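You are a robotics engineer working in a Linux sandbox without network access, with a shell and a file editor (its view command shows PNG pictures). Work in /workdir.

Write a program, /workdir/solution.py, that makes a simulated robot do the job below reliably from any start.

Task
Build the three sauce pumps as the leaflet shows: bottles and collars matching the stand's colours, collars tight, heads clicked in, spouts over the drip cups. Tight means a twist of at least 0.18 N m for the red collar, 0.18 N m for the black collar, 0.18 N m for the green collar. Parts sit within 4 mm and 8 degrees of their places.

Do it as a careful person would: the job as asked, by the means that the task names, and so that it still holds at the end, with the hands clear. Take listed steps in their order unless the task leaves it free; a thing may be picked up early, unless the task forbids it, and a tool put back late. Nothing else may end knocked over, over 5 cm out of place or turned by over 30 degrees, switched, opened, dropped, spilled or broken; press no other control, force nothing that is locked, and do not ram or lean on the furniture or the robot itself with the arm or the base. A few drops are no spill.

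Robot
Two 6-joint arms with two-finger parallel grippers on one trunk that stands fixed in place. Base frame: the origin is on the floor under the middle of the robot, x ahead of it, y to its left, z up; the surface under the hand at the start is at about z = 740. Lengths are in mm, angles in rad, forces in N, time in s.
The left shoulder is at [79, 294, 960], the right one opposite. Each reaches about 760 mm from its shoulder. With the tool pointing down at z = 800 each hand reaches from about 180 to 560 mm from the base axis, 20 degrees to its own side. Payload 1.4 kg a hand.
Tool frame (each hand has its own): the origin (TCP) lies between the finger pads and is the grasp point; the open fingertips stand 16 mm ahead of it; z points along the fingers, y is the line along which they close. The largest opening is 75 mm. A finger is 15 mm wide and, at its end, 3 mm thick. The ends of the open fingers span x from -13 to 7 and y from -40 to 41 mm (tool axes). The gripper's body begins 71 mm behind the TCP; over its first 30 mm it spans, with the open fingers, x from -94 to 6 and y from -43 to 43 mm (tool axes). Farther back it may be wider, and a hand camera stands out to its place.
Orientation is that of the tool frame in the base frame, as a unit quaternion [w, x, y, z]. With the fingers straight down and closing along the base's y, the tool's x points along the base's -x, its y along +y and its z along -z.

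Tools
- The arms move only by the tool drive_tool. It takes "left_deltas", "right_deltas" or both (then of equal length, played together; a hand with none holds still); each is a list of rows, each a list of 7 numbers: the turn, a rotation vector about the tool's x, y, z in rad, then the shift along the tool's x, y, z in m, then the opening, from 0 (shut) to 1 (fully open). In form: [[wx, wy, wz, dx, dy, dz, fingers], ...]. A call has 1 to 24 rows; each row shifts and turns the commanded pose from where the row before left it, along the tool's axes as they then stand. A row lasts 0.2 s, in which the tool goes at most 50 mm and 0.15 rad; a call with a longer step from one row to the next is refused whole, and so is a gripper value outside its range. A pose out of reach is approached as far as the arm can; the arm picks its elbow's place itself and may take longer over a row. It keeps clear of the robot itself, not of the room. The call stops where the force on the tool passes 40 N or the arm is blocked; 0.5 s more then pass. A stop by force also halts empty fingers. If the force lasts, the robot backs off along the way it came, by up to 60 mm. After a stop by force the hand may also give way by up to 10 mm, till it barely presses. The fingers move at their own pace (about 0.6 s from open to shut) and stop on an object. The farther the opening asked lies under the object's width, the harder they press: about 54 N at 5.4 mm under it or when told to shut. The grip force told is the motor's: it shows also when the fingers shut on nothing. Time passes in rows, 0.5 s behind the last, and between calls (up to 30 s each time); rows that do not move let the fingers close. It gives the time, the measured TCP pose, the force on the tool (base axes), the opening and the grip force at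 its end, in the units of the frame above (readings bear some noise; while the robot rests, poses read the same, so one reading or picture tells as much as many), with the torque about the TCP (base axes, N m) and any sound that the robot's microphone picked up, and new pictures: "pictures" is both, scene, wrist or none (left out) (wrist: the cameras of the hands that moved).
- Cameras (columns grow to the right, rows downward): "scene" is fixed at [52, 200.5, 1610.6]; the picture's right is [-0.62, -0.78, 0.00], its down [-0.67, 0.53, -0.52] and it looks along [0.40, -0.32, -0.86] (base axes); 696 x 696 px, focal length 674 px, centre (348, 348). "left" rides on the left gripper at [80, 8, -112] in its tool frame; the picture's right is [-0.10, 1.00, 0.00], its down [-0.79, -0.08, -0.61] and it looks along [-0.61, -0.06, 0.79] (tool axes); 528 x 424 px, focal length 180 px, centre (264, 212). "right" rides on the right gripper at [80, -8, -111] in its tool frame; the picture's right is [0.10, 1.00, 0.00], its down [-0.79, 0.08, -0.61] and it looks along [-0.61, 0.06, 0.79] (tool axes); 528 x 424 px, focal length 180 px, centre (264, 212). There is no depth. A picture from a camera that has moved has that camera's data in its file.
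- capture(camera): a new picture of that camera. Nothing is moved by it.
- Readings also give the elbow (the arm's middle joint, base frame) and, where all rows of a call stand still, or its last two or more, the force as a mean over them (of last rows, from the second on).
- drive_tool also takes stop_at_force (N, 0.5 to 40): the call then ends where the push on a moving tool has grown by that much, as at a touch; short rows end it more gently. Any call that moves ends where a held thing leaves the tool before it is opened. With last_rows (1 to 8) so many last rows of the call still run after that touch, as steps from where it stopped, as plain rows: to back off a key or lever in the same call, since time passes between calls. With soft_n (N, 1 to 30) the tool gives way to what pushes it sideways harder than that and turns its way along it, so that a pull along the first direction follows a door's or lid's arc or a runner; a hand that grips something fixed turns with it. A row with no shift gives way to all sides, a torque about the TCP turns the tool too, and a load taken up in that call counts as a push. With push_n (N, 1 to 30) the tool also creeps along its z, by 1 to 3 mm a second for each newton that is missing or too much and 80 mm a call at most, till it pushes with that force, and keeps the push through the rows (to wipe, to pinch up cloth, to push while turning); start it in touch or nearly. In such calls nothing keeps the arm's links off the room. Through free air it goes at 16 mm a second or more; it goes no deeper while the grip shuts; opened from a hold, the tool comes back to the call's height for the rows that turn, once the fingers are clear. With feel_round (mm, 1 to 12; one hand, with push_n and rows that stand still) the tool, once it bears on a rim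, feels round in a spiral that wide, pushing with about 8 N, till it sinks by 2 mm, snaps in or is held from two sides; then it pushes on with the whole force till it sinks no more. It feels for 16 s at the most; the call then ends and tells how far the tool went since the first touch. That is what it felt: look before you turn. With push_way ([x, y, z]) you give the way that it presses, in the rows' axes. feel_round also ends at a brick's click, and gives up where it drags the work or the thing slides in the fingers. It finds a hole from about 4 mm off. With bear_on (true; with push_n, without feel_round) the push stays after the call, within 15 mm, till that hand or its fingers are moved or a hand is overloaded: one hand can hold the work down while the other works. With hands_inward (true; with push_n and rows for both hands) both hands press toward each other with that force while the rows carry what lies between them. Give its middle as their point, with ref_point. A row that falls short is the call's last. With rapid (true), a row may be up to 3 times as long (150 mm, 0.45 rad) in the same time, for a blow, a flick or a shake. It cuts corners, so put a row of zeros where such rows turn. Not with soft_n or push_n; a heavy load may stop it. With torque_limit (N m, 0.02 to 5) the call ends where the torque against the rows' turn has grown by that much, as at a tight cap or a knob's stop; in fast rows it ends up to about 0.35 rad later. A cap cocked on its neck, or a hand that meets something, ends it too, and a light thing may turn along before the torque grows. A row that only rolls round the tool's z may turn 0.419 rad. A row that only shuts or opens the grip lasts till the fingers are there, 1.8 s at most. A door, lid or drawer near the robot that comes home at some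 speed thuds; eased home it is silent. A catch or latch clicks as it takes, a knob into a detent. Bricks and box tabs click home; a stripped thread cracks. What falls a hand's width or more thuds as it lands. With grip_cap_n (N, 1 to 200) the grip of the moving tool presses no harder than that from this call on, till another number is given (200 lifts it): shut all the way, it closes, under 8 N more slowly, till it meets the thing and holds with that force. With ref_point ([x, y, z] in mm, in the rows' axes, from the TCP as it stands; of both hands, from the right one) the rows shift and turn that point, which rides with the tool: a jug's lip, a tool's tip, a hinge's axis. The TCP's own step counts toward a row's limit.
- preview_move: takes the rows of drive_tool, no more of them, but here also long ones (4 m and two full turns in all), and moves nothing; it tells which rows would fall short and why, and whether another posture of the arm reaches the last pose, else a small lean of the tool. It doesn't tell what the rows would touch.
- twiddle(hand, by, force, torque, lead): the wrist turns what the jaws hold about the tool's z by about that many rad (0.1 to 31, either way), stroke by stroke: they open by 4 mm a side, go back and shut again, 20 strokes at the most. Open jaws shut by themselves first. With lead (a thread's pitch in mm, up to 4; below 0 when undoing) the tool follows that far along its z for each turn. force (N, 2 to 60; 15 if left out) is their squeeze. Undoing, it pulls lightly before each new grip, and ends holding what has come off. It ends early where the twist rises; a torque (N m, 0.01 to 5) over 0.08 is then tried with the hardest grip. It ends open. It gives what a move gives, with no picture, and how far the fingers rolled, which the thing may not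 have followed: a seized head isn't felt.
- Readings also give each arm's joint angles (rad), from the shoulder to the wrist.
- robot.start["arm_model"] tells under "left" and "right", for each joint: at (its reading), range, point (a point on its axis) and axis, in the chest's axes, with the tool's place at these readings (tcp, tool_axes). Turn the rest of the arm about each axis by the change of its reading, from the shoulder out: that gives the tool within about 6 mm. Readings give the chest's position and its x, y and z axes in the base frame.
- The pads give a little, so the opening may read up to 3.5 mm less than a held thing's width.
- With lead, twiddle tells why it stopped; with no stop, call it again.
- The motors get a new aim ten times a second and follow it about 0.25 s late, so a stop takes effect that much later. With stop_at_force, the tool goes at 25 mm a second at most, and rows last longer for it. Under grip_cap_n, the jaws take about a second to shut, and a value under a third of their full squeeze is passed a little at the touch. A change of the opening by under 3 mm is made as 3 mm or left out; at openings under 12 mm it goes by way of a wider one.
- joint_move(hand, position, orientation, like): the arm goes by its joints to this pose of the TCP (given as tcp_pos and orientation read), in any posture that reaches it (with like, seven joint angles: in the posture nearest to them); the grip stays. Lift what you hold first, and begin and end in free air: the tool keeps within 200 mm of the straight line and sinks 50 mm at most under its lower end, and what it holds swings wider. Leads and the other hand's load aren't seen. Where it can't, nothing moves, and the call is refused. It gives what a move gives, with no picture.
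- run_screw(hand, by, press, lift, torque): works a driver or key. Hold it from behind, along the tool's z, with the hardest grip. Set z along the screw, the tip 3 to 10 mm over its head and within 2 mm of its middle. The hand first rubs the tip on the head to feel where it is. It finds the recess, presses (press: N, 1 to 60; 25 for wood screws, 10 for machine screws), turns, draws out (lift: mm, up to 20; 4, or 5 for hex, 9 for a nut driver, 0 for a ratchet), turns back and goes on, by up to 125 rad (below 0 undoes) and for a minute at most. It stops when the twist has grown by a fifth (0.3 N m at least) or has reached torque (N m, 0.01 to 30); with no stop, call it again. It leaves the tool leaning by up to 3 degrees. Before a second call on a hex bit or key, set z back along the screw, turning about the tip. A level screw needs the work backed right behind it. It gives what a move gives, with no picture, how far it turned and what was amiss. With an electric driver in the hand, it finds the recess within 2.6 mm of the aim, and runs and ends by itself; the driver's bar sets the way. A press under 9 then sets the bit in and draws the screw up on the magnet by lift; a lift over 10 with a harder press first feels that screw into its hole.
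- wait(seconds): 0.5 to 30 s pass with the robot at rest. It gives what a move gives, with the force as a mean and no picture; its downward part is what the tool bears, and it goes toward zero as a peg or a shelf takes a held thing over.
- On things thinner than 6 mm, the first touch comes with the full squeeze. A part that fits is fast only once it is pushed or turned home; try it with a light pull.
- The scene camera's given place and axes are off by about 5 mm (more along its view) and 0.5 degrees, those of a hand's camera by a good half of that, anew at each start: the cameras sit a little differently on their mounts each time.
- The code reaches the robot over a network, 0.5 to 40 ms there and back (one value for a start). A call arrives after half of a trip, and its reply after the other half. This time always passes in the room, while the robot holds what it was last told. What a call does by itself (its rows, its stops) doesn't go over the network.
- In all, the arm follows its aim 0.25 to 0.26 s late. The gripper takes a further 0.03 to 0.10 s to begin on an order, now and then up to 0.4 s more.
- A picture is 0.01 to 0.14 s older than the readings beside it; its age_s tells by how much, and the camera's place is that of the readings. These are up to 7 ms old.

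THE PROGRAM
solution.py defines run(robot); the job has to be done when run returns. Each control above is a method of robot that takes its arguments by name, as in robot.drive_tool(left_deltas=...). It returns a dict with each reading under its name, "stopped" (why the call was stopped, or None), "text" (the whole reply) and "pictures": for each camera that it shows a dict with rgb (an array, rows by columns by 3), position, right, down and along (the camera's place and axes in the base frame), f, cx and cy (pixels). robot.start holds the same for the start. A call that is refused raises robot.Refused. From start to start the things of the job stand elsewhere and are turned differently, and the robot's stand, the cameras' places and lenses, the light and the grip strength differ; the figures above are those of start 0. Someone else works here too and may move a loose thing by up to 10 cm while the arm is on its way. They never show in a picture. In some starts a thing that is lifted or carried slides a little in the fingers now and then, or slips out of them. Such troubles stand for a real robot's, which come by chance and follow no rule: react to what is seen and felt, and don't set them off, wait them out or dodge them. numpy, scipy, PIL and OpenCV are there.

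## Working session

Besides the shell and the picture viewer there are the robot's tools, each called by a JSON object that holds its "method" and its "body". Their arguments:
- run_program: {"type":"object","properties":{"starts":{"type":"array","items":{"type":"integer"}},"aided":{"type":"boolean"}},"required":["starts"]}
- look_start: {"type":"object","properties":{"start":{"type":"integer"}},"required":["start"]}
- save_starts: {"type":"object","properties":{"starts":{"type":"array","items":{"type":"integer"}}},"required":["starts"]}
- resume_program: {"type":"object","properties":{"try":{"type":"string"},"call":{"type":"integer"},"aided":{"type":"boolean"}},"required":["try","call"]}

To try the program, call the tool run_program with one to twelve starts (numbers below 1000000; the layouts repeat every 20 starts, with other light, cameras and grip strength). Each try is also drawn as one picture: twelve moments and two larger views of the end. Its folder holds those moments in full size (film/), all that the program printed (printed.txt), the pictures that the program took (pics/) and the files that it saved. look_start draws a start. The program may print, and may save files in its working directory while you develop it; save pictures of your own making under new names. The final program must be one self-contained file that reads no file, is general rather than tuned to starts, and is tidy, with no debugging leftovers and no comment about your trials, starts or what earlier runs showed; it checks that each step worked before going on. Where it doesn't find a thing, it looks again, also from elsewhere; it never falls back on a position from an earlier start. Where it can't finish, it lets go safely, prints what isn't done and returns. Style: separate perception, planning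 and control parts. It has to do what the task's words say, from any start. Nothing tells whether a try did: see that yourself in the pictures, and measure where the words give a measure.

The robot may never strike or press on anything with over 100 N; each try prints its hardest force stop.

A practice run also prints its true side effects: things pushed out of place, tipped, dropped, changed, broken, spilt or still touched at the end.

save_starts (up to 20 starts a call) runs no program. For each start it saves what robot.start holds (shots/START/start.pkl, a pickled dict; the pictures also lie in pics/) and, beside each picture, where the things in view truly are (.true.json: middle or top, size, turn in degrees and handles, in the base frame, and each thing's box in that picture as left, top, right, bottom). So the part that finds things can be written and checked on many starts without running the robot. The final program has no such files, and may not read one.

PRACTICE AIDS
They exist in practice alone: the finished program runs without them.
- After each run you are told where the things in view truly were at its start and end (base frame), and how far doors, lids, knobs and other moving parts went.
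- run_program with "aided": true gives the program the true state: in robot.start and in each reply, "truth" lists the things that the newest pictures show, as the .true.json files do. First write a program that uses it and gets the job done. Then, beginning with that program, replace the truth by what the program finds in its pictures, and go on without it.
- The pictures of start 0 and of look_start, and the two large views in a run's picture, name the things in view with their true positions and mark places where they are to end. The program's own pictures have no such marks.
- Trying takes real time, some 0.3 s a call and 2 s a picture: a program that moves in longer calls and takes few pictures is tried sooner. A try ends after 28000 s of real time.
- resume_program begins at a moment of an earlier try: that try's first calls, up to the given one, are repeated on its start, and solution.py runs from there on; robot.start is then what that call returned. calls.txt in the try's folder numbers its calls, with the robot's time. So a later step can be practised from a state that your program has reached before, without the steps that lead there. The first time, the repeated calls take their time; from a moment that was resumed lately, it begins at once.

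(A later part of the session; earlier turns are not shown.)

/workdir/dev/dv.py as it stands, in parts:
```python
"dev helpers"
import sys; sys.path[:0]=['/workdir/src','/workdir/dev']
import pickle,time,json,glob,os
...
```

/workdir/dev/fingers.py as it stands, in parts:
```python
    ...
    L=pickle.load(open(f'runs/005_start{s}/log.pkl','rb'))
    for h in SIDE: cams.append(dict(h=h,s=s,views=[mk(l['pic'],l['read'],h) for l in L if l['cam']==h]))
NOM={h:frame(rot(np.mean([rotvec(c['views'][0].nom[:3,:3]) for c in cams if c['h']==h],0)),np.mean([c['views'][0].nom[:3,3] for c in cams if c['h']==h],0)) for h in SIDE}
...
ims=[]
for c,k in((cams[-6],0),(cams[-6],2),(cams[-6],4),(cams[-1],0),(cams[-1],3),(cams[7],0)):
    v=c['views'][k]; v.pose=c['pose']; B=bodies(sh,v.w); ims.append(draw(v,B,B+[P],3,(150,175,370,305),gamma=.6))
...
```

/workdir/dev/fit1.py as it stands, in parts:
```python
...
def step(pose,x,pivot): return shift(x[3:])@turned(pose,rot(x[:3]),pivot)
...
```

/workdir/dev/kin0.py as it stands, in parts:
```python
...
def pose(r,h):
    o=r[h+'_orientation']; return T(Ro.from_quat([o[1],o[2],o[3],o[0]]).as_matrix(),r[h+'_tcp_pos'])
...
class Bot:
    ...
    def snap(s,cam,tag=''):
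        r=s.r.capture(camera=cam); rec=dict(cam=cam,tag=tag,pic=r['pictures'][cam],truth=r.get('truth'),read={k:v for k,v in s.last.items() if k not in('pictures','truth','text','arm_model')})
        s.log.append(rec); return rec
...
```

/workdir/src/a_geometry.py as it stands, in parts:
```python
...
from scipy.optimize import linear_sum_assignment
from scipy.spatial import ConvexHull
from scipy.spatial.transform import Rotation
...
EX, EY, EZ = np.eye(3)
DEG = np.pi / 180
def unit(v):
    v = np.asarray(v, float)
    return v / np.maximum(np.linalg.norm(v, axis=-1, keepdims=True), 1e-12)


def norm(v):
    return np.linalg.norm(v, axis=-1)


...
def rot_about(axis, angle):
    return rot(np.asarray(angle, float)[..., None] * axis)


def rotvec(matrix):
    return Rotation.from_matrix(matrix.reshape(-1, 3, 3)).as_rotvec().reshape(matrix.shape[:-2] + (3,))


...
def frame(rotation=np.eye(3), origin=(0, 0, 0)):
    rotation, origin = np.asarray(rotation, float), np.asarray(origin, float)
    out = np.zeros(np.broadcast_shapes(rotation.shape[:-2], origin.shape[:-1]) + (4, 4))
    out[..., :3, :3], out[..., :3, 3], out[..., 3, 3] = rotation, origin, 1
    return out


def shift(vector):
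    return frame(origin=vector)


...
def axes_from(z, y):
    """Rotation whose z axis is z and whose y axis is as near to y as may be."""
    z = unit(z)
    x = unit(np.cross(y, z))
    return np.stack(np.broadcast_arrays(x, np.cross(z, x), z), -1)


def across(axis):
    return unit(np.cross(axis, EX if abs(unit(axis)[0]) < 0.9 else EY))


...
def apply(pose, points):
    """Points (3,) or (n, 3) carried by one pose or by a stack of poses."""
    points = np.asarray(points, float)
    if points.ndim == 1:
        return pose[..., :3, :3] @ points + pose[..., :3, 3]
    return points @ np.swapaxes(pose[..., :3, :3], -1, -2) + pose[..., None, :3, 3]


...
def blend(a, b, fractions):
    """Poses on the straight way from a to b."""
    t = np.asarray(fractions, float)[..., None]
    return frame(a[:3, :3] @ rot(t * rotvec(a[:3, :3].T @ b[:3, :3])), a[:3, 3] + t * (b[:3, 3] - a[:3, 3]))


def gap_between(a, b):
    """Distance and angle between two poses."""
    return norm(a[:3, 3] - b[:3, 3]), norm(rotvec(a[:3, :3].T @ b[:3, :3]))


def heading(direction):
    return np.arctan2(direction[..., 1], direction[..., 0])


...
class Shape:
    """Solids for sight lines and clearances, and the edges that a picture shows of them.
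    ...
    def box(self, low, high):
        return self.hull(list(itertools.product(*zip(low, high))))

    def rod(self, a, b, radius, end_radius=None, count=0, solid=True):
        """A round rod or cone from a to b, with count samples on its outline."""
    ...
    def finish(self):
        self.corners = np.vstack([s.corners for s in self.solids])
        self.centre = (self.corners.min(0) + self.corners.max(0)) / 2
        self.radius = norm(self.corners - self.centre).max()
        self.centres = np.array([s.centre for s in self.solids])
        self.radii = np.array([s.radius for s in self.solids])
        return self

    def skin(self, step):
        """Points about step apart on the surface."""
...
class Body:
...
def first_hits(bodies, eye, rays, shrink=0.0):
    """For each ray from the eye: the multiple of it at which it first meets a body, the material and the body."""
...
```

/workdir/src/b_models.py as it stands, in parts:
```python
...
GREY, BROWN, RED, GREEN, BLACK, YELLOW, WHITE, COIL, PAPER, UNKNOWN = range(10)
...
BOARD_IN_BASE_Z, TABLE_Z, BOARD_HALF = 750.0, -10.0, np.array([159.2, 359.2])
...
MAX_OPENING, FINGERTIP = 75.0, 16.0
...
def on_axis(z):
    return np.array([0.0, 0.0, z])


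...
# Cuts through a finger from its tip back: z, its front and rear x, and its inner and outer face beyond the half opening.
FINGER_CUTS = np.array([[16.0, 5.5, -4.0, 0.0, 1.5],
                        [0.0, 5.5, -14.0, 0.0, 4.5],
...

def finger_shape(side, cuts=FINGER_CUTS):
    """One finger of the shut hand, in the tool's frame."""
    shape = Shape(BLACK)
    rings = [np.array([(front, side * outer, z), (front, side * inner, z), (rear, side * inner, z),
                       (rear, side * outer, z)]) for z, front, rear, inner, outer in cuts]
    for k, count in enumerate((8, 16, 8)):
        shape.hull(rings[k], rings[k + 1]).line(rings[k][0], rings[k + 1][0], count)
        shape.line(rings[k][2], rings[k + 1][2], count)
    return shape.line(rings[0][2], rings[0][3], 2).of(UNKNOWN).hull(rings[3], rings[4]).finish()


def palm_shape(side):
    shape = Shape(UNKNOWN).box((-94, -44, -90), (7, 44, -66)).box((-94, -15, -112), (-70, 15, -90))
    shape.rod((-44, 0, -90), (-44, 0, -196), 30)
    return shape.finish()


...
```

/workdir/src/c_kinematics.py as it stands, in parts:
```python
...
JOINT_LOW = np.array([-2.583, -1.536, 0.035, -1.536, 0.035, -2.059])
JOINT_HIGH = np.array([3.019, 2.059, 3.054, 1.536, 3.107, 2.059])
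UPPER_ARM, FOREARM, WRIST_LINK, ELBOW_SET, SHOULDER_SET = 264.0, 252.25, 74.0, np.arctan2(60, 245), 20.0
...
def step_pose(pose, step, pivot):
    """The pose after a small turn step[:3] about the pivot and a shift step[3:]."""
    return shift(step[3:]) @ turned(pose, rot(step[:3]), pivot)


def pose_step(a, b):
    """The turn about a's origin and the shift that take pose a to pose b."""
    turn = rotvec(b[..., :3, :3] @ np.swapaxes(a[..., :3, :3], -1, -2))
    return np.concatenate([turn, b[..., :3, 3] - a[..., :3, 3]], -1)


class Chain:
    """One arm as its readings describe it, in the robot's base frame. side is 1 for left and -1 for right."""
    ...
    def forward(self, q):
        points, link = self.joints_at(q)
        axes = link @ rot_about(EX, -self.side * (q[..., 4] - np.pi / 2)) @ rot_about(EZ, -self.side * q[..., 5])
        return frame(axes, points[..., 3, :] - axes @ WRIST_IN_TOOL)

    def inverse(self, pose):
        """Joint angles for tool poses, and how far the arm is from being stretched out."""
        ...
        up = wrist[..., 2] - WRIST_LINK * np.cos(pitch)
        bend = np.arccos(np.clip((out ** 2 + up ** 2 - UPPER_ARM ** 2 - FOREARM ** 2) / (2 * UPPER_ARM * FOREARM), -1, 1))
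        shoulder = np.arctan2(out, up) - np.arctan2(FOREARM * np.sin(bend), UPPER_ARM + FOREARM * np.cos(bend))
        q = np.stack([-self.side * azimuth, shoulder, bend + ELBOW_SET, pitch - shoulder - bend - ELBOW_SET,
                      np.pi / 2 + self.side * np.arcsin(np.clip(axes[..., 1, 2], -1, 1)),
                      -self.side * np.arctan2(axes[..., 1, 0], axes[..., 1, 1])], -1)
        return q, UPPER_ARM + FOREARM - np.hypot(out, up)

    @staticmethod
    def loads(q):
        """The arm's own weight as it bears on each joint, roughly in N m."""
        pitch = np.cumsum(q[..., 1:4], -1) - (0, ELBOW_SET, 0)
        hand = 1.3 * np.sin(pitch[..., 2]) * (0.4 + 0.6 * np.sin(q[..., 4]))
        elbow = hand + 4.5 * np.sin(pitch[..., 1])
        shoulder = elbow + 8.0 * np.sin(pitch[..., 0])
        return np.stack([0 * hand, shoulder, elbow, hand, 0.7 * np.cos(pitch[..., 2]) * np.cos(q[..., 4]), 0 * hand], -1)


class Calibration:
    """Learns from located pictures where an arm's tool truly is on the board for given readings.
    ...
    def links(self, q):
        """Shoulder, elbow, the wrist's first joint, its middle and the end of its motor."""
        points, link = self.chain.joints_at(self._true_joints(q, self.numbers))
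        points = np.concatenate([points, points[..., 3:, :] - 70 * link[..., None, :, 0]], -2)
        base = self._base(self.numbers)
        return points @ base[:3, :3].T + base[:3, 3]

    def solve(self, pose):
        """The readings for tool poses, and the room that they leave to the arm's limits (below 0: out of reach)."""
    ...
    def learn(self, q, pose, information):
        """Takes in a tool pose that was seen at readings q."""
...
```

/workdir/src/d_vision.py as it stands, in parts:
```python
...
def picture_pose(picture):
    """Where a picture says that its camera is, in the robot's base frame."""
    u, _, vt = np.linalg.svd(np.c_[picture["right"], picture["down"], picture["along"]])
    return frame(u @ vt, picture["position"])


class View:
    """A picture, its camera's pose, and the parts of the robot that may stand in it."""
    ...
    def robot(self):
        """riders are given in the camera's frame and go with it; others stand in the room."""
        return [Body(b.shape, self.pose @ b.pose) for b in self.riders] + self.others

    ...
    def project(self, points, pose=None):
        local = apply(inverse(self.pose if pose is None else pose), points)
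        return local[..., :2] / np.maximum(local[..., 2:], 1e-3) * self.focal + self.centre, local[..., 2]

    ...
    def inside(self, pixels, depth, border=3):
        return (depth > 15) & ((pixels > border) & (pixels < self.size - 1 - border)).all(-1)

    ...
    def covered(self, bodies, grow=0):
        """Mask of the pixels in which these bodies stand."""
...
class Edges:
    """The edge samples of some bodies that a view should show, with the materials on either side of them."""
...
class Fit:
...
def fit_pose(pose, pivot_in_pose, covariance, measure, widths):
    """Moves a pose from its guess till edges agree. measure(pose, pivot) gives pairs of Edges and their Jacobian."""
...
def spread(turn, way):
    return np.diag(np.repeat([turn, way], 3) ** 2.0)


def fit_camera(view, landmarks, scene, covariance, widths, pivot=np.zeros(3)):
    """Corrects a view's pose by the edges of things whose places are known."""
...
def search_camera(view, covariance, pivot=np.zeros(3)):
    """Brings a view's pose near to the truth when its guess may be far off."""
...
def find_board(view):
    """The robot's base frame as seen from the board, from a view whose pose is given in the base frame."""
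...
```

View /workdir/pics/m.png

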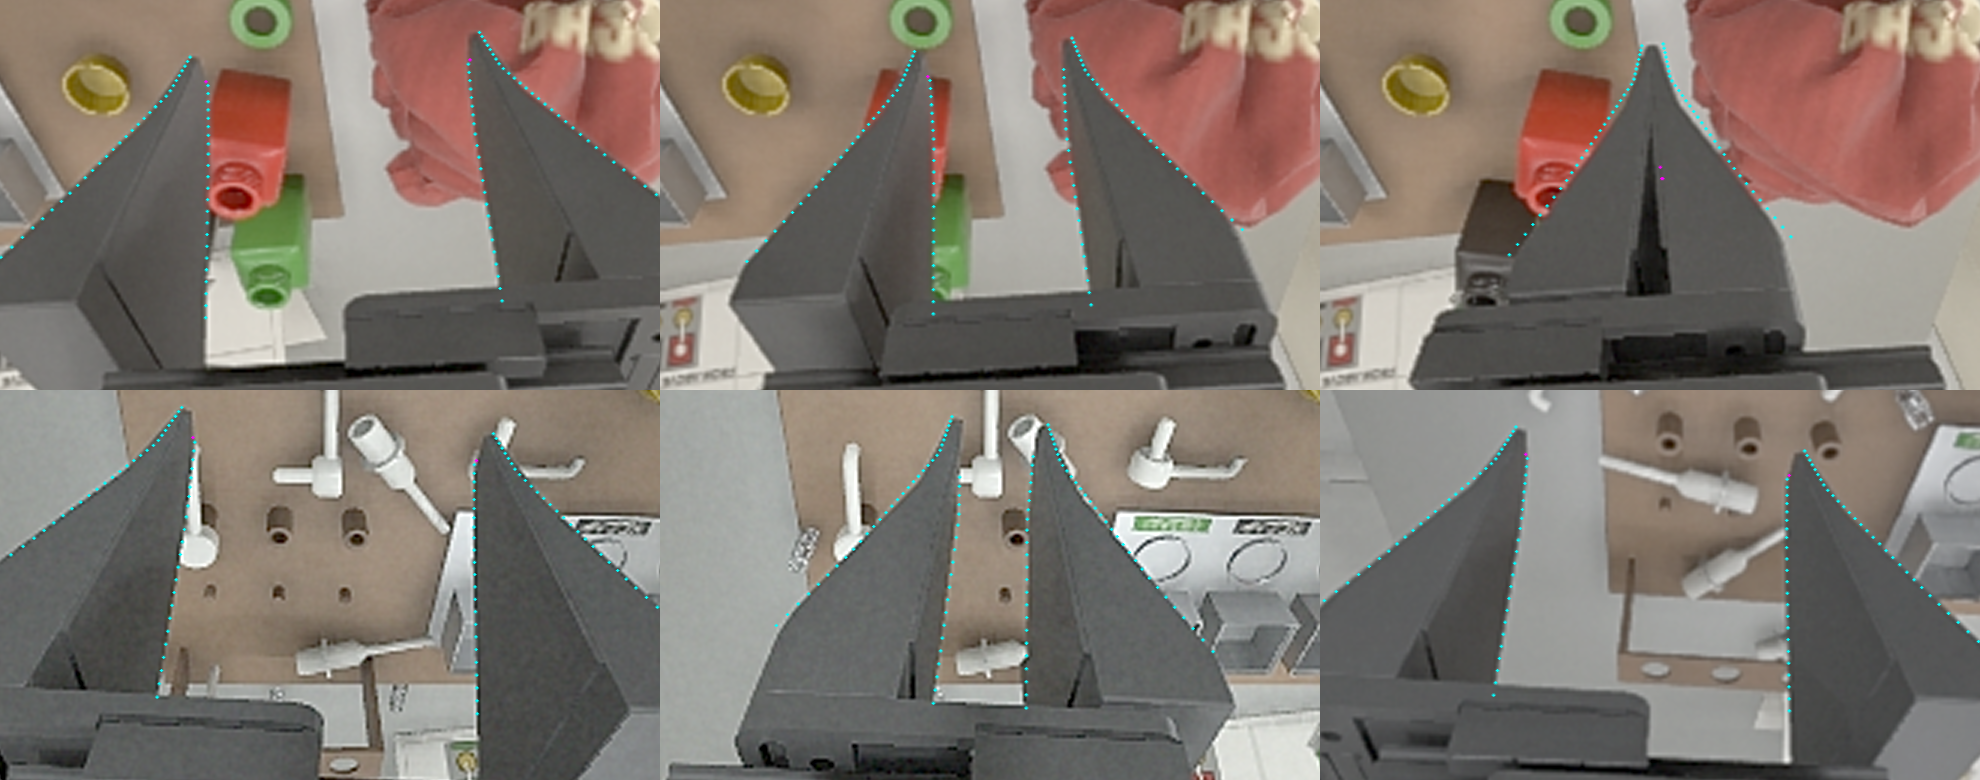

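```bash
cd /workdir; sed -i "s/for l in L if l\['cam'\]==h\]/for l in L if l['cam']==h and l['read'][h+'_opening']>5]/; s/^keys=.*/keys=[(i,j) for i in range(4) for j in(3,4)]+[(0,0),(slice(None),1),(1,2),(2,2)]/; s/(cams\[-6\],4)/(cams[-6],3)/" dev/fingers.py; python dev/fingers.py | tail -9
```

```text
0.7 0.6854469416729461 0.3536561693962334
0.7 0.6835265401445024 0.35300392829554317
[[ 18.43   5.    -4.     0.23   3.45]
 [  0.     5.   -20.15   0.29   5.39]
 [-35.     5.   -52.16   2.6   18.52]
 [-53.     5.   -84.     1.5   26.36]
 [-76.     5.5  -94.     1.5   23.  ]]
left [ 0.01  0.05 -0.03  0.45  0.69  0.9 ] [0.1  0.05 0.04 2.61 1.51 1.5 ] [1.51 1.82 2.4 ]
right [-0.05  0.01  0.02 -0.45  0.07  1.02] [0.06 0.06 0.04 2.5  1.   2.74] [0.97 1.75 3.28]
```

```bash
cd /workdir; python - <<'E'
import re
p='src/b_models.py'; s=open(p).read()
a=s.index('FINGER_CUTS = '); b=s.index('def finger_shape')
s=s[:a]+'''FINGER_CUTS = np.array([[17.3, 5.0, -4.0, 0.2, 3.4],
                        [-1.0, 5.0, -19.0, 0.3, 5.4],
                        [-36.0, 5.0, -52.0, 2.6, 18.5],
                        [-54.0, 5.0, -84.0, 2.6, 26.3],
                        [-76.0, 6.0, -94.0, 2.6, 27.0]])


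'''+s[b:]
a=s.index('def palm_shape')
s=s[:a]+'''def palm_shape():
    shape = Shape(UNKNOWN).box((-94, -45, -92), (8, 45, -65)).box((-94, -15, -112), (-70, 15, -90))
    return shape.rod((-44, 0, -90), (-44, 0, -196), 30).finish()


def camera_shape():
    return Shape(UNKNOWN).rod((-16, 0, -122), (80, 0, -122), 11).box((70, -23, -138), (106, 23, -104)).finish()


def link_shape(length, radius):
    return Shape(UNKNOWN).rod(on_axis(-0.8 * radius), on_axis(length + 0.8 * radius), radius).finish()


class Gripper:
    """The hand's solids, and points on their surface for clearance checks."""

    def __init__(self):
        self.fingers, self.palm, self.camera = (finger_shape(1), finger_shape(-1)), palm_shape(), camera_shape()
        fine, coarse = self.fingers[0].skin(4.5), self.fingers[0].skin(11)
        self.finger_skin = np.vstack([fine[fine[:, 2] > -14], coarse[(coarse[:, 2] <= -14) & (coarse[:, 2] > -66)]])
        self.finger_skin[:, 2] = np.minimum(self.finger_skin[:, 2], FINGERTIP)
        self.body_skin = np.vstack([self.palm.skin(20), self.camera.skin(16)])

    def finger_bodies(self, tool, opening):
        return [Body(shape, tool @ shift(side * opening / 2 * EY)) for shape, side in zip(self.fingers, (1, -1))]

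    def bodies(self, tool, opening):
        return self.finger_bodies(tool, opening) + [Body(self.palm, tool), Body(self.camera, tool)]

    def finger_points(self, opening):
        one = self.finger_skin + opening / 2 * EY
        return np.vstack([one, one * (1, -1, 1)])

    def points(self, opening):
        return np.vstack([self.finger_points(opening), self.body_skin])


GRIPPER = Gripper()
FIXTURE = [Body(make(), np.eye(4)) for make in (board_shape, stand_shape, holders_shape, rack_shape)]
'''
open(p,'w').write(s)
p='src/c_kinematics.py'; s=open(p).read()
s=s.replace('''    @staticmethod
    def loads(q):''','''    def sharpen(self, q, position):
        """Joint readings made to agree with the finer reading of the tool's position."""
        around = self.forward(q + np.vstack([np.zeros(6), np.eye(6) * 1e-4]))[:, :3, 3]
        jacobian = (around[1:] - around[0]).T / 1e-4
        return q + jacobian.T @ np.linalg.solve(jacobian @ jacobian.T + 100 * np.eye(3), position - around[0])

    @staticmethod
    def loads(q):''')
s+='''

LINK_RADII = (50.0, 55.0, 42.0, 42.0)
LINK_SHAPES = [link_shape(*size) for size in zip((UPPER_ARM, FOREARM, WRIST_LINK, 70), LINK_RADII)]


class ArmState:
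    """What is known of one arm: its readings, its calibration, its camera's mount and what it holds."""

    def __init__(self, name, base_pose):
        self.name, self.side = name, 1 if name == "left" else -1
        self.chain = Chain(self.side)
        self.model = Calibration(self.chain, base_pose)
        self.q, self.opening = np.zeros(6), MAX_OPENING
        self.mount = np.eye(4)
        self.held, self.in_hand = None, np.eye(4)
        self.seen_at, self.seen_miss = np.zeros(6), np.zeros(6)

    def miss(self, q):
        """What the calibration missed at the last located picture; that holds for readings near it."""
        return self.seen_miss * np.exp(-0.5 * (norm(q - self.seen_at) / 0.6) ** 2)

    @property
    def tool(self):
        modelled = self.model.tool(self.q)
        return step_pose(modelled, self.miss(self.q), modelled[:3, 3])

    @property
    def root(self):
        return self.model.links(np.zeros(6))[0] - SHOULDER_SET * EX

    def readings_for(self, pose):
        """The joint readings at which the tool truly has this pose."""
        return self.model.solve(step_pose(pose, -self.miss(self.model.solve(pose)[0]), pose[:3, 3]))[0]

    def saw_tool_at(self, pose, information):
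        self.model.learn(self.q, pose, information)
        self.seen_at, self.seen_miss = self.q, pose_step(self.model.tool(self.q), pose)

    def link_bodies(self):
        joints = self.model.links(self.q)
        return [Body(shape, frame(axes_from(b - a, across(b - a)), a))
                for shape, a, b in zip(LINK_SHAPES, joints, joints[1:])]

    def bodies(self):
        return GRIPPER.bodies(self.tool, self.opening) + self.link_bodies()
'''
open(p,'w').write(s)
E
cat > src/e_world.py <<'E'
from d_vision import *

# ======================================================================================================================
# Perception: what is known of the room, and where the hands' cameras are in it
# ======================================================================================================================


class World:
    def __init__(self, base_pose):
        self.base_pose = base_pose
        self.arms = [ArmState(name, base_pose) for name in ("left", "right")]
        self.parts, self.obstacles, self.views = [], [], []
        self.scene_pose = None

    def bodies(self, without=()):
        """All that rests in the room."""
        held = [arm.held for arm in self.arms]
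        return FIXTURE + self.obstacles + [p for p in self.parts if p not in held and p not in without]

    def other(self, arm):
        return self.arms[1 - self.arms.index(arm)]


def fit_mount(arm, pictures, openings):
    """Finds where the hand's camera sits from the outlines of the fingers."""
    views = [View(picture, arm.mount) for picture in pictures]

    def measure(pose, about):
        pairs = []
        for view, opening in zip(views, openings):
            view.pose, bodies = pose, GRIPPER.bodies(np.eye(4), opening)[:3]
            edges = Edges(view, bodies[:2], bodies)
            pairs.append((edges, -edges.jacobian(about)))
        return pairs

    return fit_pose(arm.mount, np.zeros(3), spread(0.1 * DEG, 1.5), measure, (5, 3, 2, 1, 0.7))


def hand_view(world, arm, picture):
    """A hand camera's picture with its true pose, found from the board; the arm's calibration learns from it."""
    tool_in_camera = inverse(arm.mount)
    guess, pivot = arm.tool @ arm.mount, tool_in_camera[:3, 3]
    view = View(picture, guess, GRIPPER.bodies(tool_in_camera, arm.opening)[:3], world.other(arm).bodies())
    scene, doubt = world.bodies(), arm.model.doubt(arm.q)
    if arm.held:
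        view.riders.append(Body(arm.held.shape, tool_in_camera @ arm.in_hand))
    blur = view.focal * (np.sqrt(doubt.diagonal()[:3].max()) + np.sqrt(doubt.diagonal()[3:].max()) / 300)
    fit = fit_camera(view, FIXTURE, scene, doubt, (2.5, 1.2, 0.7), pivot) if blur < 2.5 else Fit(guess, None)
    if fit.support < 0.5:
        first, view.pose = fit, guess
        search_camera(view, 4 * doubt, pivot)
        fit = max(first, fit_camera(view, FIXTURE, scene, doubt, (6, 3, 1.5, 1, 0.7), pivot), key=lambda f: f.support)
    view.located = fit.support > 0.35 and fit.count > 40
    view.pose, view.fit = fit.pose if view.located else guess, fit
    if view.located:
        arm.saw_tool_at(view.pose @ tool_in_camera, fit.information / 4 + np.linalg.inv(spread(0.1, 100)))
    return view


def scene_view(world, picture):
    """The fixed camera's picture; its pose is refined whenever the board shows better than before."""
    first = world.scene_pose is None
    view = View(picture, world.base_pose @ picture_pose(picture) if first else world.scene_pose.pose)
    view.others = [body for arm in world.arms for body in arm.bodies()]
    fit = fit_camera(view, FIXTURE, world.bodies(), *((spread(0.03, 15), (8, 4, 2, 1, 0.7)) if first else
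                                                      (spread(0.01, 5), (2, 1, 0.7))))
    if first or fit.count * fit.support > world.scene_pose.count * world.scene_pose.support:
        world.scene_pose = fit
    view.pose, view.fit, view.located = world.scene_pose.pose, fit, world.scene_pose.support > 0.3
    return view
E
cat > src/g_paths.py <<'E'
from e_world import *

# ======================================================================================================================
# Planning: clearances, paths and places to look from
# ======================================================================================================================


def clearances(points, bodies, reach):
    """The distance from each point to the table or the nearest body, cut off at reach."""
    flat = points.reshape(-1, 3)
    out = np.minimum(flat[:, 2] - TABLE_Z, reach)
    low, high = flat.min(0) - reach, flat.max(0) + reach
    for body in bodies:
        corners = apply(body.pose, body.shape.corners)
        a, b = corners.min(0), corners.max(0)
        if (a < high).all() and (b > low).all():
            near = np.flatnonzero(flat[:, 2] < b[2] + reach)
            near = near[((flat[near, :2] > a[:2] - reach) & (flat[near, :2] < b[:2] + reach)).all(-1)]
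            if len(near):
                out[near] = np.minimum(out[near], body.distance(flat[near], reach))
    return out.reshape(points.shape[:-1])


def tool_pose(position, azimuth, pitch, roll=0.0):
    """Fingers down, then tipped outward by pitch toward the azimuth and rolled about themselves."""
    return frame(rot_about(EZ, azimuth) @ rot_about(EY, np.pi - np.asarray(pitch)) @ rot_about(EZ, roll), position)


class Space:
    """The room as one arm, with what it holds, has to keep clear of it."""

    def __init__(self, world, arm, without=()):
        self.arm = arm
        self.bodies = world.bodies(without) + world.other(arm).bodies()
        self.points = GRIPPER.points(arm.opening)
        if arm.held:
            self.points = np.vstack([self.points, apply(arm.in_hand, arm.held.skin)])

    def link_clearance(self, q, reach):
        joints = self.arm.model.links(q)
        spots = [(1, 2, t, LINK_RADII[1]) for t in (0.3, 0.55, 0.8)] + [(2, 3, 0, 42), (2, 3, 1, 35), (3, 4, 1, 42)]
        centres = np.stack([joints[:, a] + t * (joints[:, b] - joints[:, a]) for a, b, t, _ in spots], 1)
        return (clearances(centres, self.bodies, reach + LINK_RADII[1]) - [spot[3] for spot in spots]).min(1)

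    def clearance(self, q, reach):
        hand = clearances(apply(self.arm.model.tool(q), self.points), self.bodies, reach).min(1)
        return np.minimum(hand, self.link_clearance(q, reach))


def joint_way(a, b):
    """About how far the hand's outer parts travel between two postures."""
    return norm((b - a) * (480, 420, 380, 230, 170, 110))


def plan_path(space, goal, margin=18.0):
    """Postures from the arm's present one to the goal, with free straight ways between them; None without any."""
    model, ends = space.arm.model, np.array([space.arm.q, goal])
    tools, end_room = model.tool(ends), space.clearance(ends, margin)
    moved = [shift(h * EZ) @ tools for h in (30, 70, 130)] + [tools @ shift(-d * EZ) for d in (40, 100)]
    lifted, room = model.solve(np.concatenate(moved))
    folded = np.concatenate([ends + (0, a, b, c, 0, 0) for a, b, c in (
        (-0.12, 0, 0), (-0.3, 0, 0.15), (-0.6, 0.3, 0.2), (-0.9, 0.6, 0.2), (-0.2, -0.3, 0.3))])
    nodes = np.vstack([ends, lifted[room > 0.02], np.clip(folded, JOINT_LOW + 0.08, JOINT_HIGH - 0.08)])

    def needed(q):
        away = joint_way(q[:, None], ends)
        return np.minimum(margin, (end_room - 1.5 + 0.12 * away).min(1)) - 1e-6

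    def free(a, b):
        q = np.linspace(a, b, int(joint_way(a, b) / 14) + 2)
        return all((space.clearance(part, margin) >= needed(part)).all() for part in (q[1::4], q))

    cost, checked = joint_way(nodes[:, None], nodes) + 40, {}
    while True:
        distance, previous = dijkstra(np.where(np.isfinite(cost), cost, 0), indices=0, return_predecessors=True)
        if not np.isfinite(distance[1]):
            return None
        route = [1]
        while route[0] != 0:
            route.insert(0, previous[route[0]])
        for a, b in zip(route, route[1:]):
            if (a, b) not in checked:
                checked[a, b] = free(nodes[a], nodes[b])
            if not checked[a, b]:
                cost[a, b] = cost[b, a] = np.inf
                break
        else:
            return nodes[route]


def sight_quality(view, points, poses, mask):
    """From 0 to 1: how well a camera at each of the poses would show each point; mask is where its own hand stands."""
    pixels, depth = view.project(points, poses)
    column, row = np.moveaxis(np.clip(pixels, 0, view.size - 1).astype(int), -1, 0)
    off_axis = norm(pixels - view.centre) / view.focal
    return view.inside(pixels, depth, 14) * ~mask[row, column] / (1 + (depth * (1 + 0.25 * off_axis) / 300) ** 3)


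def plan_look(world, arm, sample_view, points, earlier, heights, random):
    """Postures, the best first, from which the hand's camera shows these points well and from new sides.

    earlier lists the eye and the quality at each point of the views that there are already.
    """
    count, space = 1500, Space(world, arm)
    low, high = points.min(0)[:2] - (230, 170), points.max(0)[:2] + (40, 170)
    position = np.c_[random.uniform(low, high, (count, 2)), random.uniform(*heights, count)]
    azimuth = heading(position - arm.root) + random.uniform(-0.8, 0.8, count)
    tools = tool_pose(position, azimuth, random.uniform(-0.3, 0.9, count), random.uniform(-2.2, 2.2, count))
    q, room = arm.model.solve(tools)
    usable = (room > 0.1) & (norm((position - arm.root)[:, :2]) > 260)
    q, cameras = q[usable], tools[usable] @ arm.mount
    if not len(q):
        return
    quality = sight_quality(sample_view, points, cameras, sample_view.covered(sample_view.robot, 8))
    directions = unit(cameras[:, None, :3, 3] - points)
    worth = quality / (1 + sum(seen for _, seen in earlier) ** 2 / 4)
    for eye, seen in earlier:
        worth = worth * (1 - np.minimum(1, 1.5 * seen) * np.exp(12 * (np.sum(directions * unit(eye - points), -1) - 1)))
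    effort = 1 + joint_way(q, arm.q) / 2500
    best = np.argsort(-worth.sum(1) / effort)[:60]
    best = best[space.clearance(q[best], 30) >= 25][:20]
    gain = np.array([worth[k] @ in_sight(space.bodies, cameras[k, :3, 3], points) for k in best])
    for k in np.argsort(-gain / effort[best]):
        yield q[best[k]], gain[k]


def in_sight(bodies, eye, points, depth=25.0):
    """Whether nothing stands between the eye and each point, the last bit of the way aside."""
    return first_hits(bodies, eye, points - eye)[0] > 1 - depth / norm(points - eye)
E
sed -i 's/^from scipy.spatial import ConvexHull/from scipy.sparse.csgraph import dijkstra\nfrom scipy.spatial import ConvexHull/' src/a_geometry.py
cat > src/j_control.py <<'E'
from g_paths import *

# ======================================================================================================================
# Control
# ======================================================================================================================


class Setback(Exception):
    """A step did not come off; the job looks again and tries anew."""


def reading_pose(reply, name):
    w, x, y, z = reply[f"{name}_orientation"]
    return frame(Rotation.from_quat([x, y, z, w]).as_matrix(), reply[f"{name}_tcp_pos"])


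class Controller:
    """Drives the arms to poses on the board and keeps the world's record of them up to date."""

    def __init__(self, robot, world):
        self.robot, self.world = robot, world
        self.fingers = {arm: min(1.0, robot.start[f"{arm.name}_opening"] / MAX_OPENING) for arm in world.arms}
        self.reply = self._note(robot.start)
        for arm in world.arms:
            arm.mount = inverse(reading_pose(robot.start, arm.name)) @ picture_pose(robot.start["pictures"][arm.name])

    def _note(self, reply):
        for arm in self.world.arms:
            arm.q = arm.chain.sharpen(np.delete(reply[f"{arm.name}_joint angles"], 2), reply[f"{arm.name}_tcp_pos"])
            arm.opening = reply[f"{arm.name}_opening"]
            if arm.held:
                arm.held.pose = arm.tool @ arm.in_hand
        return reply

    def picture(self, camera):
        return self.robot.capture(camera=camera)["pictures"][camera]

    def force(self, arm):
        return np.array(self.reply.get(f"{arm.name}_mean force") or self.reply[f"{arm.name}_wrist_force"])

    def drive(self, arm, steps, **options):
        """Plays rows of turn and shift (rad and mm); gives the reason if they were stopped."""
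        rows = [[*map(float, step[:3]), *map(float, step[3:] / 1000), self.fingers[arm]] for step in np.asarray(steps)]
        for first in range(0, len(rows), 24):
            self.reply = self._note(self.robot.drive_tool(**{f"{arm.name}_deltas": rows[first:first + 24]}, **options))
            if self.reply["stopped"]:
                return self.reply["stopped"]
        return None

    def rest(self, arm, rows=2, **options):
        return self.drive(arm, np.zeros((rows, 6)), **options)

    def set_fingers(self, arm, width, **options):
        self.fingers[arm] = float(np.clip(width / MAX_OPENING, 0, 1))
        return self.rest(arm, 1, **options)

    @staticmethod
    def steps_along(arm, postures, pace, gentle=True):
        """Rows that lead through closely spaced postures at a pace in mm a row, starting and ending gently."""
        poses = arm.chain.forward(postures)
        small = pose_step(poses[:-1], poses[1:])
        length = np.r_[0, np.cumsum(np.maximum(norm(small[:, 3:]), min(pace, 40) / 0.12 * norm(small[:, :3])))] + 1e-9
        marks = [0.0]
        while marks[-1] < length[-1]:
            room = min(marks[-1], length[-1] - marks[-1])
            marks.append(marks[-1] + (min(pace, 8 + 0.7 * room) if gentle else pace))
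        marks = np.array(marks) * length[-1] / marks[-1]
        poses = arm.chain.forward(np.stack([np.interp(marks, length, column) for column in postures.T], -1))
        local = inverse(poses[:-1]) @ poses[1:]
        return np.c_[rotvec(local[:, :3, :3]), local[:, :3, 3]]

    def follow(self, arm, path, pace=40.0):
        """Goes through free air along straight ways between postures."""
        fine = np.vstack([np.linspace(a, b, 40) for a, b in zip([arm.q, *path[1:]], path[1:])])
        stopped = self.drive(arm, self.steps_along(arm, fine, pace))
        if stopped:
            raise Setback(stopped)
        if joint_way(arm.q, path[-1]) > 14:
            self.drive(arm, self.steps_along(arm, np.linspace(arm.q, path[-1], 10), pace))

    def glide(self, arm, goal, pace=15.0, **options):
        """Moves the tool straight to a pose; gives the reason if it was stopped."""
        start, end = arm.chain.forward(np.array([arm.q, arm.readings_for(goal)]))
        postures = arm.chain.inverse(blend(start, end, np.linspace(0, 1, 12)))[0]
        return self.drive(arm, self.steps_along(arm, postures, pace, pace > 8), **options)

    def settle(self, arm, goal, tolerance=1.0, tries=4):
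        """Glides to a pose in free air, and on till the readings agree with it."""
        for _ in range(tries):
            way, turn = gap_between(arm.tool, goal)
            if way < tolerance and turn < tolerance * 0.6 * DEG:
                return
            stopped = self.glide(arm, goal)
            if stopped:
                raise Setback(stopped)
E
cat > solution.py <<'E'
import sys; sys.path[:0]=['/workdir/src','/workdir/dev']
from j_control import *
import pickle,time
np.set_printoptions(precision=2,suppress=True,linewidth=200)
def run(robot):
    out=open('out.txt','w'); log=[]
    def P(*a): print(*a,file=out,flush=True)
    pic=robot.start['pictures']['scene']; W=World(find_board(View(pic,picture_pose(pic)))); C=Controller(robot,W)
    def keep(cam,pic,tag=''):
        p=dict(pic); p['rgb']=cv2.imencode('.png',pic['rgb'])[1]
        log.append(dict(cam=cam,pic=p,tag=tag,read={k:v for k,v in C.reply.items() if k not in('pictures','truth','text','arm_model')})); return pic
    v=scene_view(W,keep('scene',pic)); P('scene',v.fit.count,v.fit.support)
    W.obstacles=[Body(Shape(UNKNOWN).box((190,-600,-10),(400,400,300)).finish(),np.eye(4))]
    x,y=np.meshgrid(np.arange(-190,211,40.),np.arange(-440,421,40.)); pts=np.stack([x,y,0*x+10],-1).reshape(-1,3); earlier=[]; sv={}
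    rng=np.random.default_rng(0)
    def look(arm,pic):
        t=time.time(); ob=W.obstacles; W.obstacles=[]; before=arm.tool; v=hand_view(W,arm,pic); sv[arm]=v; W.obstacles=ob
        P(arm.name,v.located,v.fit.count,round(v.fit.support,2),'pred err',np.array(gap_between(before,arm.tool))*(1,57.3),'resid',arm.seen_miss*np.repeat([57.3,1],3),round(time.time()-t,2))
        earlier.append((v.eye,sight_quality(v,pts,v.pose,v.covered(v.robot,8))*in_sight(FIXTURE,v.eye,pts)))
    for arm in W.arms:
        pics=[keep(arm.name,robot.start['pictures'][arm.name],'mount')]; ops=[arm.opening]
        C.set_fingers(arm,25); C.rest(arm); pics.append(keep(arm.name,C.picture(arm.name),'mount')); ops.append(arm.opening)
        f=fit_mount(arm,pics,ops); P('mount',pose_step(arm.mount,f.pose),f.count,f.support); arm.mount=f.pose
        look(arm,pics[-1])
    for arm,n in zip(W.arms,(6,9)):
        home=arm.q.copy(); home=np.array([-0.75,-0.1,1.75,1.2,1.57,-0.4])
        other=W.other(arm)
        if arm.name=='left':
            C.follow(other,plan_path(Space(W,other),home))
        for k in range(n):
            t=time.time()
            for q,gain in plan_look(W,arm,sv[arm],pts[pts[:,1]*arm.side>-200 if arm.side<0 else pts[:,1]>80],[(e,s[pts[:,1]*arm.side>-200 if arm.side<0 else pts[:,1]>80]) for e,s in earlier],(190,260) if k<2 or arm.side>0 else (150,230),rng):
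                path=plan_path(Space(W,arm),q)
                if path is not None: break
            P('  plan',round(gain,1),len(path),round(time.time()-t,2),arm.model.tool(q)[:3,3])
            C.follow(arm,path); look(arm,keep(arm.name,C.picture(arm.name)))
        C.follow(arm,plan_path(Space(W,arm),home))
    v=scene_view(W,keep('scene',C.picture('scene'))); P('scene',v.fit.count,v.fit.support)
    for arm in W.arms: P(arm.model.numbers/arm.model.SPREAD)
    pickle.dump(log,open('log.pkl','wb'))
E
```

```text
(no output)
```

{"method": "run_program", "body": {"starts": [1], "aided": true}}

```text
start 1: the program ran to its end; ended at 70 s after 42 calls; force stops 0; side effects: none; picture: runs/006_start1/film.png
truly, at the start (base frame, mm): red bottle middle [535.0, 75.0, 802.0], turned 86.0 degrees; pump tube middle [370.0, -384.0, 762.0], turned -108.0 degrees; spring middle [342.0, -336.0, 768.0], turned 150.0 degrees; drip cup middle [324.0, 85.0, 758.0], turned 168.0 degrees; black bottle middle [600.0, -8.0, 802.0], turned -99.0 degrees; pump tube middle [573.0, -496.0, 762.0], turned -45.0 degrees; spring middle [343.0, -435.0, 768.0], turned 5.0 degrees; drip cup middle [491.0, -67.0, 760.0], turned -12.0 degrees; green bottle middle [624.0, 89.0, 802.0], turned 156.0 degrees; pump tube middle [642.0, -593.0, 762.0], turned -14.0 degrees; spring middle [521.0, -594.0, 768.0], turned -123.0 degrees; drip cup middle [321.0, -38.0, 757.0], turned -165.0 degrees; red collar middle [339.0, -211.0, 758.0], turned 50.0 degrees; pump head middle [421.0, -440.0, 773.0], turned -90.0 degrees; black collar middle [471.0, 8.0, 758.0], turned 105.0 degrees; pump head middle [421.0, -495.0, 773.0], turned -90.0 degrees
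truly, at the end (base frame, mm): red bottle middle [535.0, 75.0, 802.0], turned 86.0 degrees; pump tube middle [370.0, -384.0, 762.0], turned -108.0 degrees; spring middle [342.0, -336.0, 768.0], turned 150.0 degrees; drip cup middle [324.0, 85.0, 758.0], turned 168.0 degrees; black bottle middle [600.0, -8.0, 802.0], turned -99.0 degrees; pump tube middle [573.0, -496.0, 762.0], turned -45.0 degrees; spring middle [343.0, -435.0, 768.0], turned 5.0 degrees; drip cup middle [491.0, -67.0, 760.0], turned -12.0 degrees; green bottle middle [624.0, 89.0, 802.0], turned 156.0 degrees; pump tube middle [642.0, -593.0, 762.0], turned -14.0 degrees; spring middle [521.0, -594.0, 768.0], turned -123.0 degrees; drip cup middle [321.0, -38.0, 757.0], turned -165.0 degrees; red collar middle [339.0, -211.0, 758.0], turned 50.0 degrees; pump head middle [421.0, -440.0, 773.0], turned -90.0 degrees; black collar middle [471.0, 8.0, 758.0], turned 105.0 degrees; pump head middle [421.0, -495.0, 773.0], turned -90.0 degrees
```

```bash
cd /workdir; cat runs/006_start1/out.txt
```

```text
scene 502 0.6224576900660804
mount [ 0.    0.   -0.    2.16  1.01  0.97] 216 0.6180269700624336
left True 479 0.61 pred err [3.4  1.73] resid [ 0.   -0.02 -0.   -0.04 -0.01 -0.04] 0.2
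mount [-0.   -0.    0.   -2.7   1.43  3.85] 216 0.7096841344024438
right True 465 0.68 pred err [2.02 3.4 ] resid [ 0.    0.02  0.    0.05 -0.    0.07] 0.19
  plan 27.4 2 0.03 [ 38.53 316.24 218.26]
left True 322 0.58 pred err [3.61 1.32] resid [ 0.02  0.16 -0.09  0.6   0.04 -0.01] 0.19
  plan 20.2 2 0.03 [-21.08 226.7  203.93]
left True 202 0.7 pred err [1.12 0.43] resid [ 0.14  0.09 -0.08  0.12 -0.1   0.2 ] 0.16
  plan 15.9 2 0.03 [-58.41 343.06 191.8 ]
left True 427 0.51 pred err [0.42 0.33] resid [ 0.03 -0.03  0.18 -0.05 -0.19 -0.1 ] 0.05
  plan 11.9 2 0.03 [-173.87  389.45  190.32]
left True 427 0.5 pred err [2.03 0.3 ] resid [ 0.09 -0.09  0.13  0.35  0.02 -0.35] 0.2
  plan 10.6 2 0.03 [-57.14 176.51 193.69]
left True 367 0.63 pred err [1.5 0.3] resid [ 0.09  0.01 -0.14 -0.66  0.21 -0.1 ] 0.04
  plan 7.9 2 0.03 [ 58.94 234.92 240.87]
left True 380 0.61 pred err [1.06 0.14] resid [-0.05  0.12  0.03  0.74  0.15  0.02] 0.05
  plan 32.2 2 0.05 [-142.85 -313.88  193.6 ]
right True 416 0.7 pred err [10.11  0.23] resid [ 0.03  0.    0.01 -0.09  0.03  0.14] 0.2
  plan 27.2 2 0.06 [ -34.57 -344.44  211.33]
right True 428 0.68 pred err [1.9  0.17] resid [-0.04  0.03  0.03 -0.3   0.33 -0.05] 0.06
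  plan 28.1 2 0.07 [  22.42 -119.49  152.23]
right True 269 0.68 pred err [0.45 0.36] resid [ 0.11  0.08  0.14  0.08 -0.17  0.13] 0.17
  plan 19.2 2 0.06 [ -63.37 -162.29  151.51]
right True 477 0.69 pred err [0.64 0.26] resid [-0.08 -0.08 -0.    0.17 -0.18 -0.25] 0.05
  plan 16.2 2 0.07 [ 65.72 -10.57 154.23]
right True 269 0.79 pred err [0.83 0.62] resid [-0.03  0.26 -0.23  0.37 -0.14  0.15] 0.04
  plan 15.2 2 0.07 [  99.33 -229.57  163.56]
right True 208 0.54 pred err [2.52 0.27] resid [ 0.12  0.07 -0.01 -0.55  0.28 -0.02] 0.03
  plan 13.5 2 0.07 [-153.05 -484.3   160.81]
right True 222 0.51 pred err [1.69 0.3 ] resid [ 0.09  0.17  0.02  0.94 -0.    0.09] 0.04
  plan 9.2 2 0.07 [  62.89 -316.11  163.08]
right True 258 0.65 pred err [0.93 0.33] resid [ 0.1  -0.02  0.23  0.56  0.48  0.18] 0.04
  plan 8.7 2 0.08 [-176.35 -165.98  183.14]
right True 418 0.63 pred err [1.4  0.39] resid [-0.21  0.22  0.12  0.64  0.57 -0.23] 0.05
scene 341 0.604145445308537
[ 0.8  -0.32 -0.1  -0.01  0.44  0.01  0.34 -0.07 -0.13 -0.22  0.16  0.24  0.    0.22  0.5   0.55 -0.18  0.   -0.52 -1.05 -0.06 -0.34  0.33 -0.51]
[ 0.16 -0.19 -0.15  0.38  0.44 -0.21 -0.5  -0.18  0.02  1.09 -0.75 -0.72  0.    0.49  0.16  0.42 -0.31  0.   -0.04 -0.58 -0.05 -0.95 -0.04 -0.18]
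```

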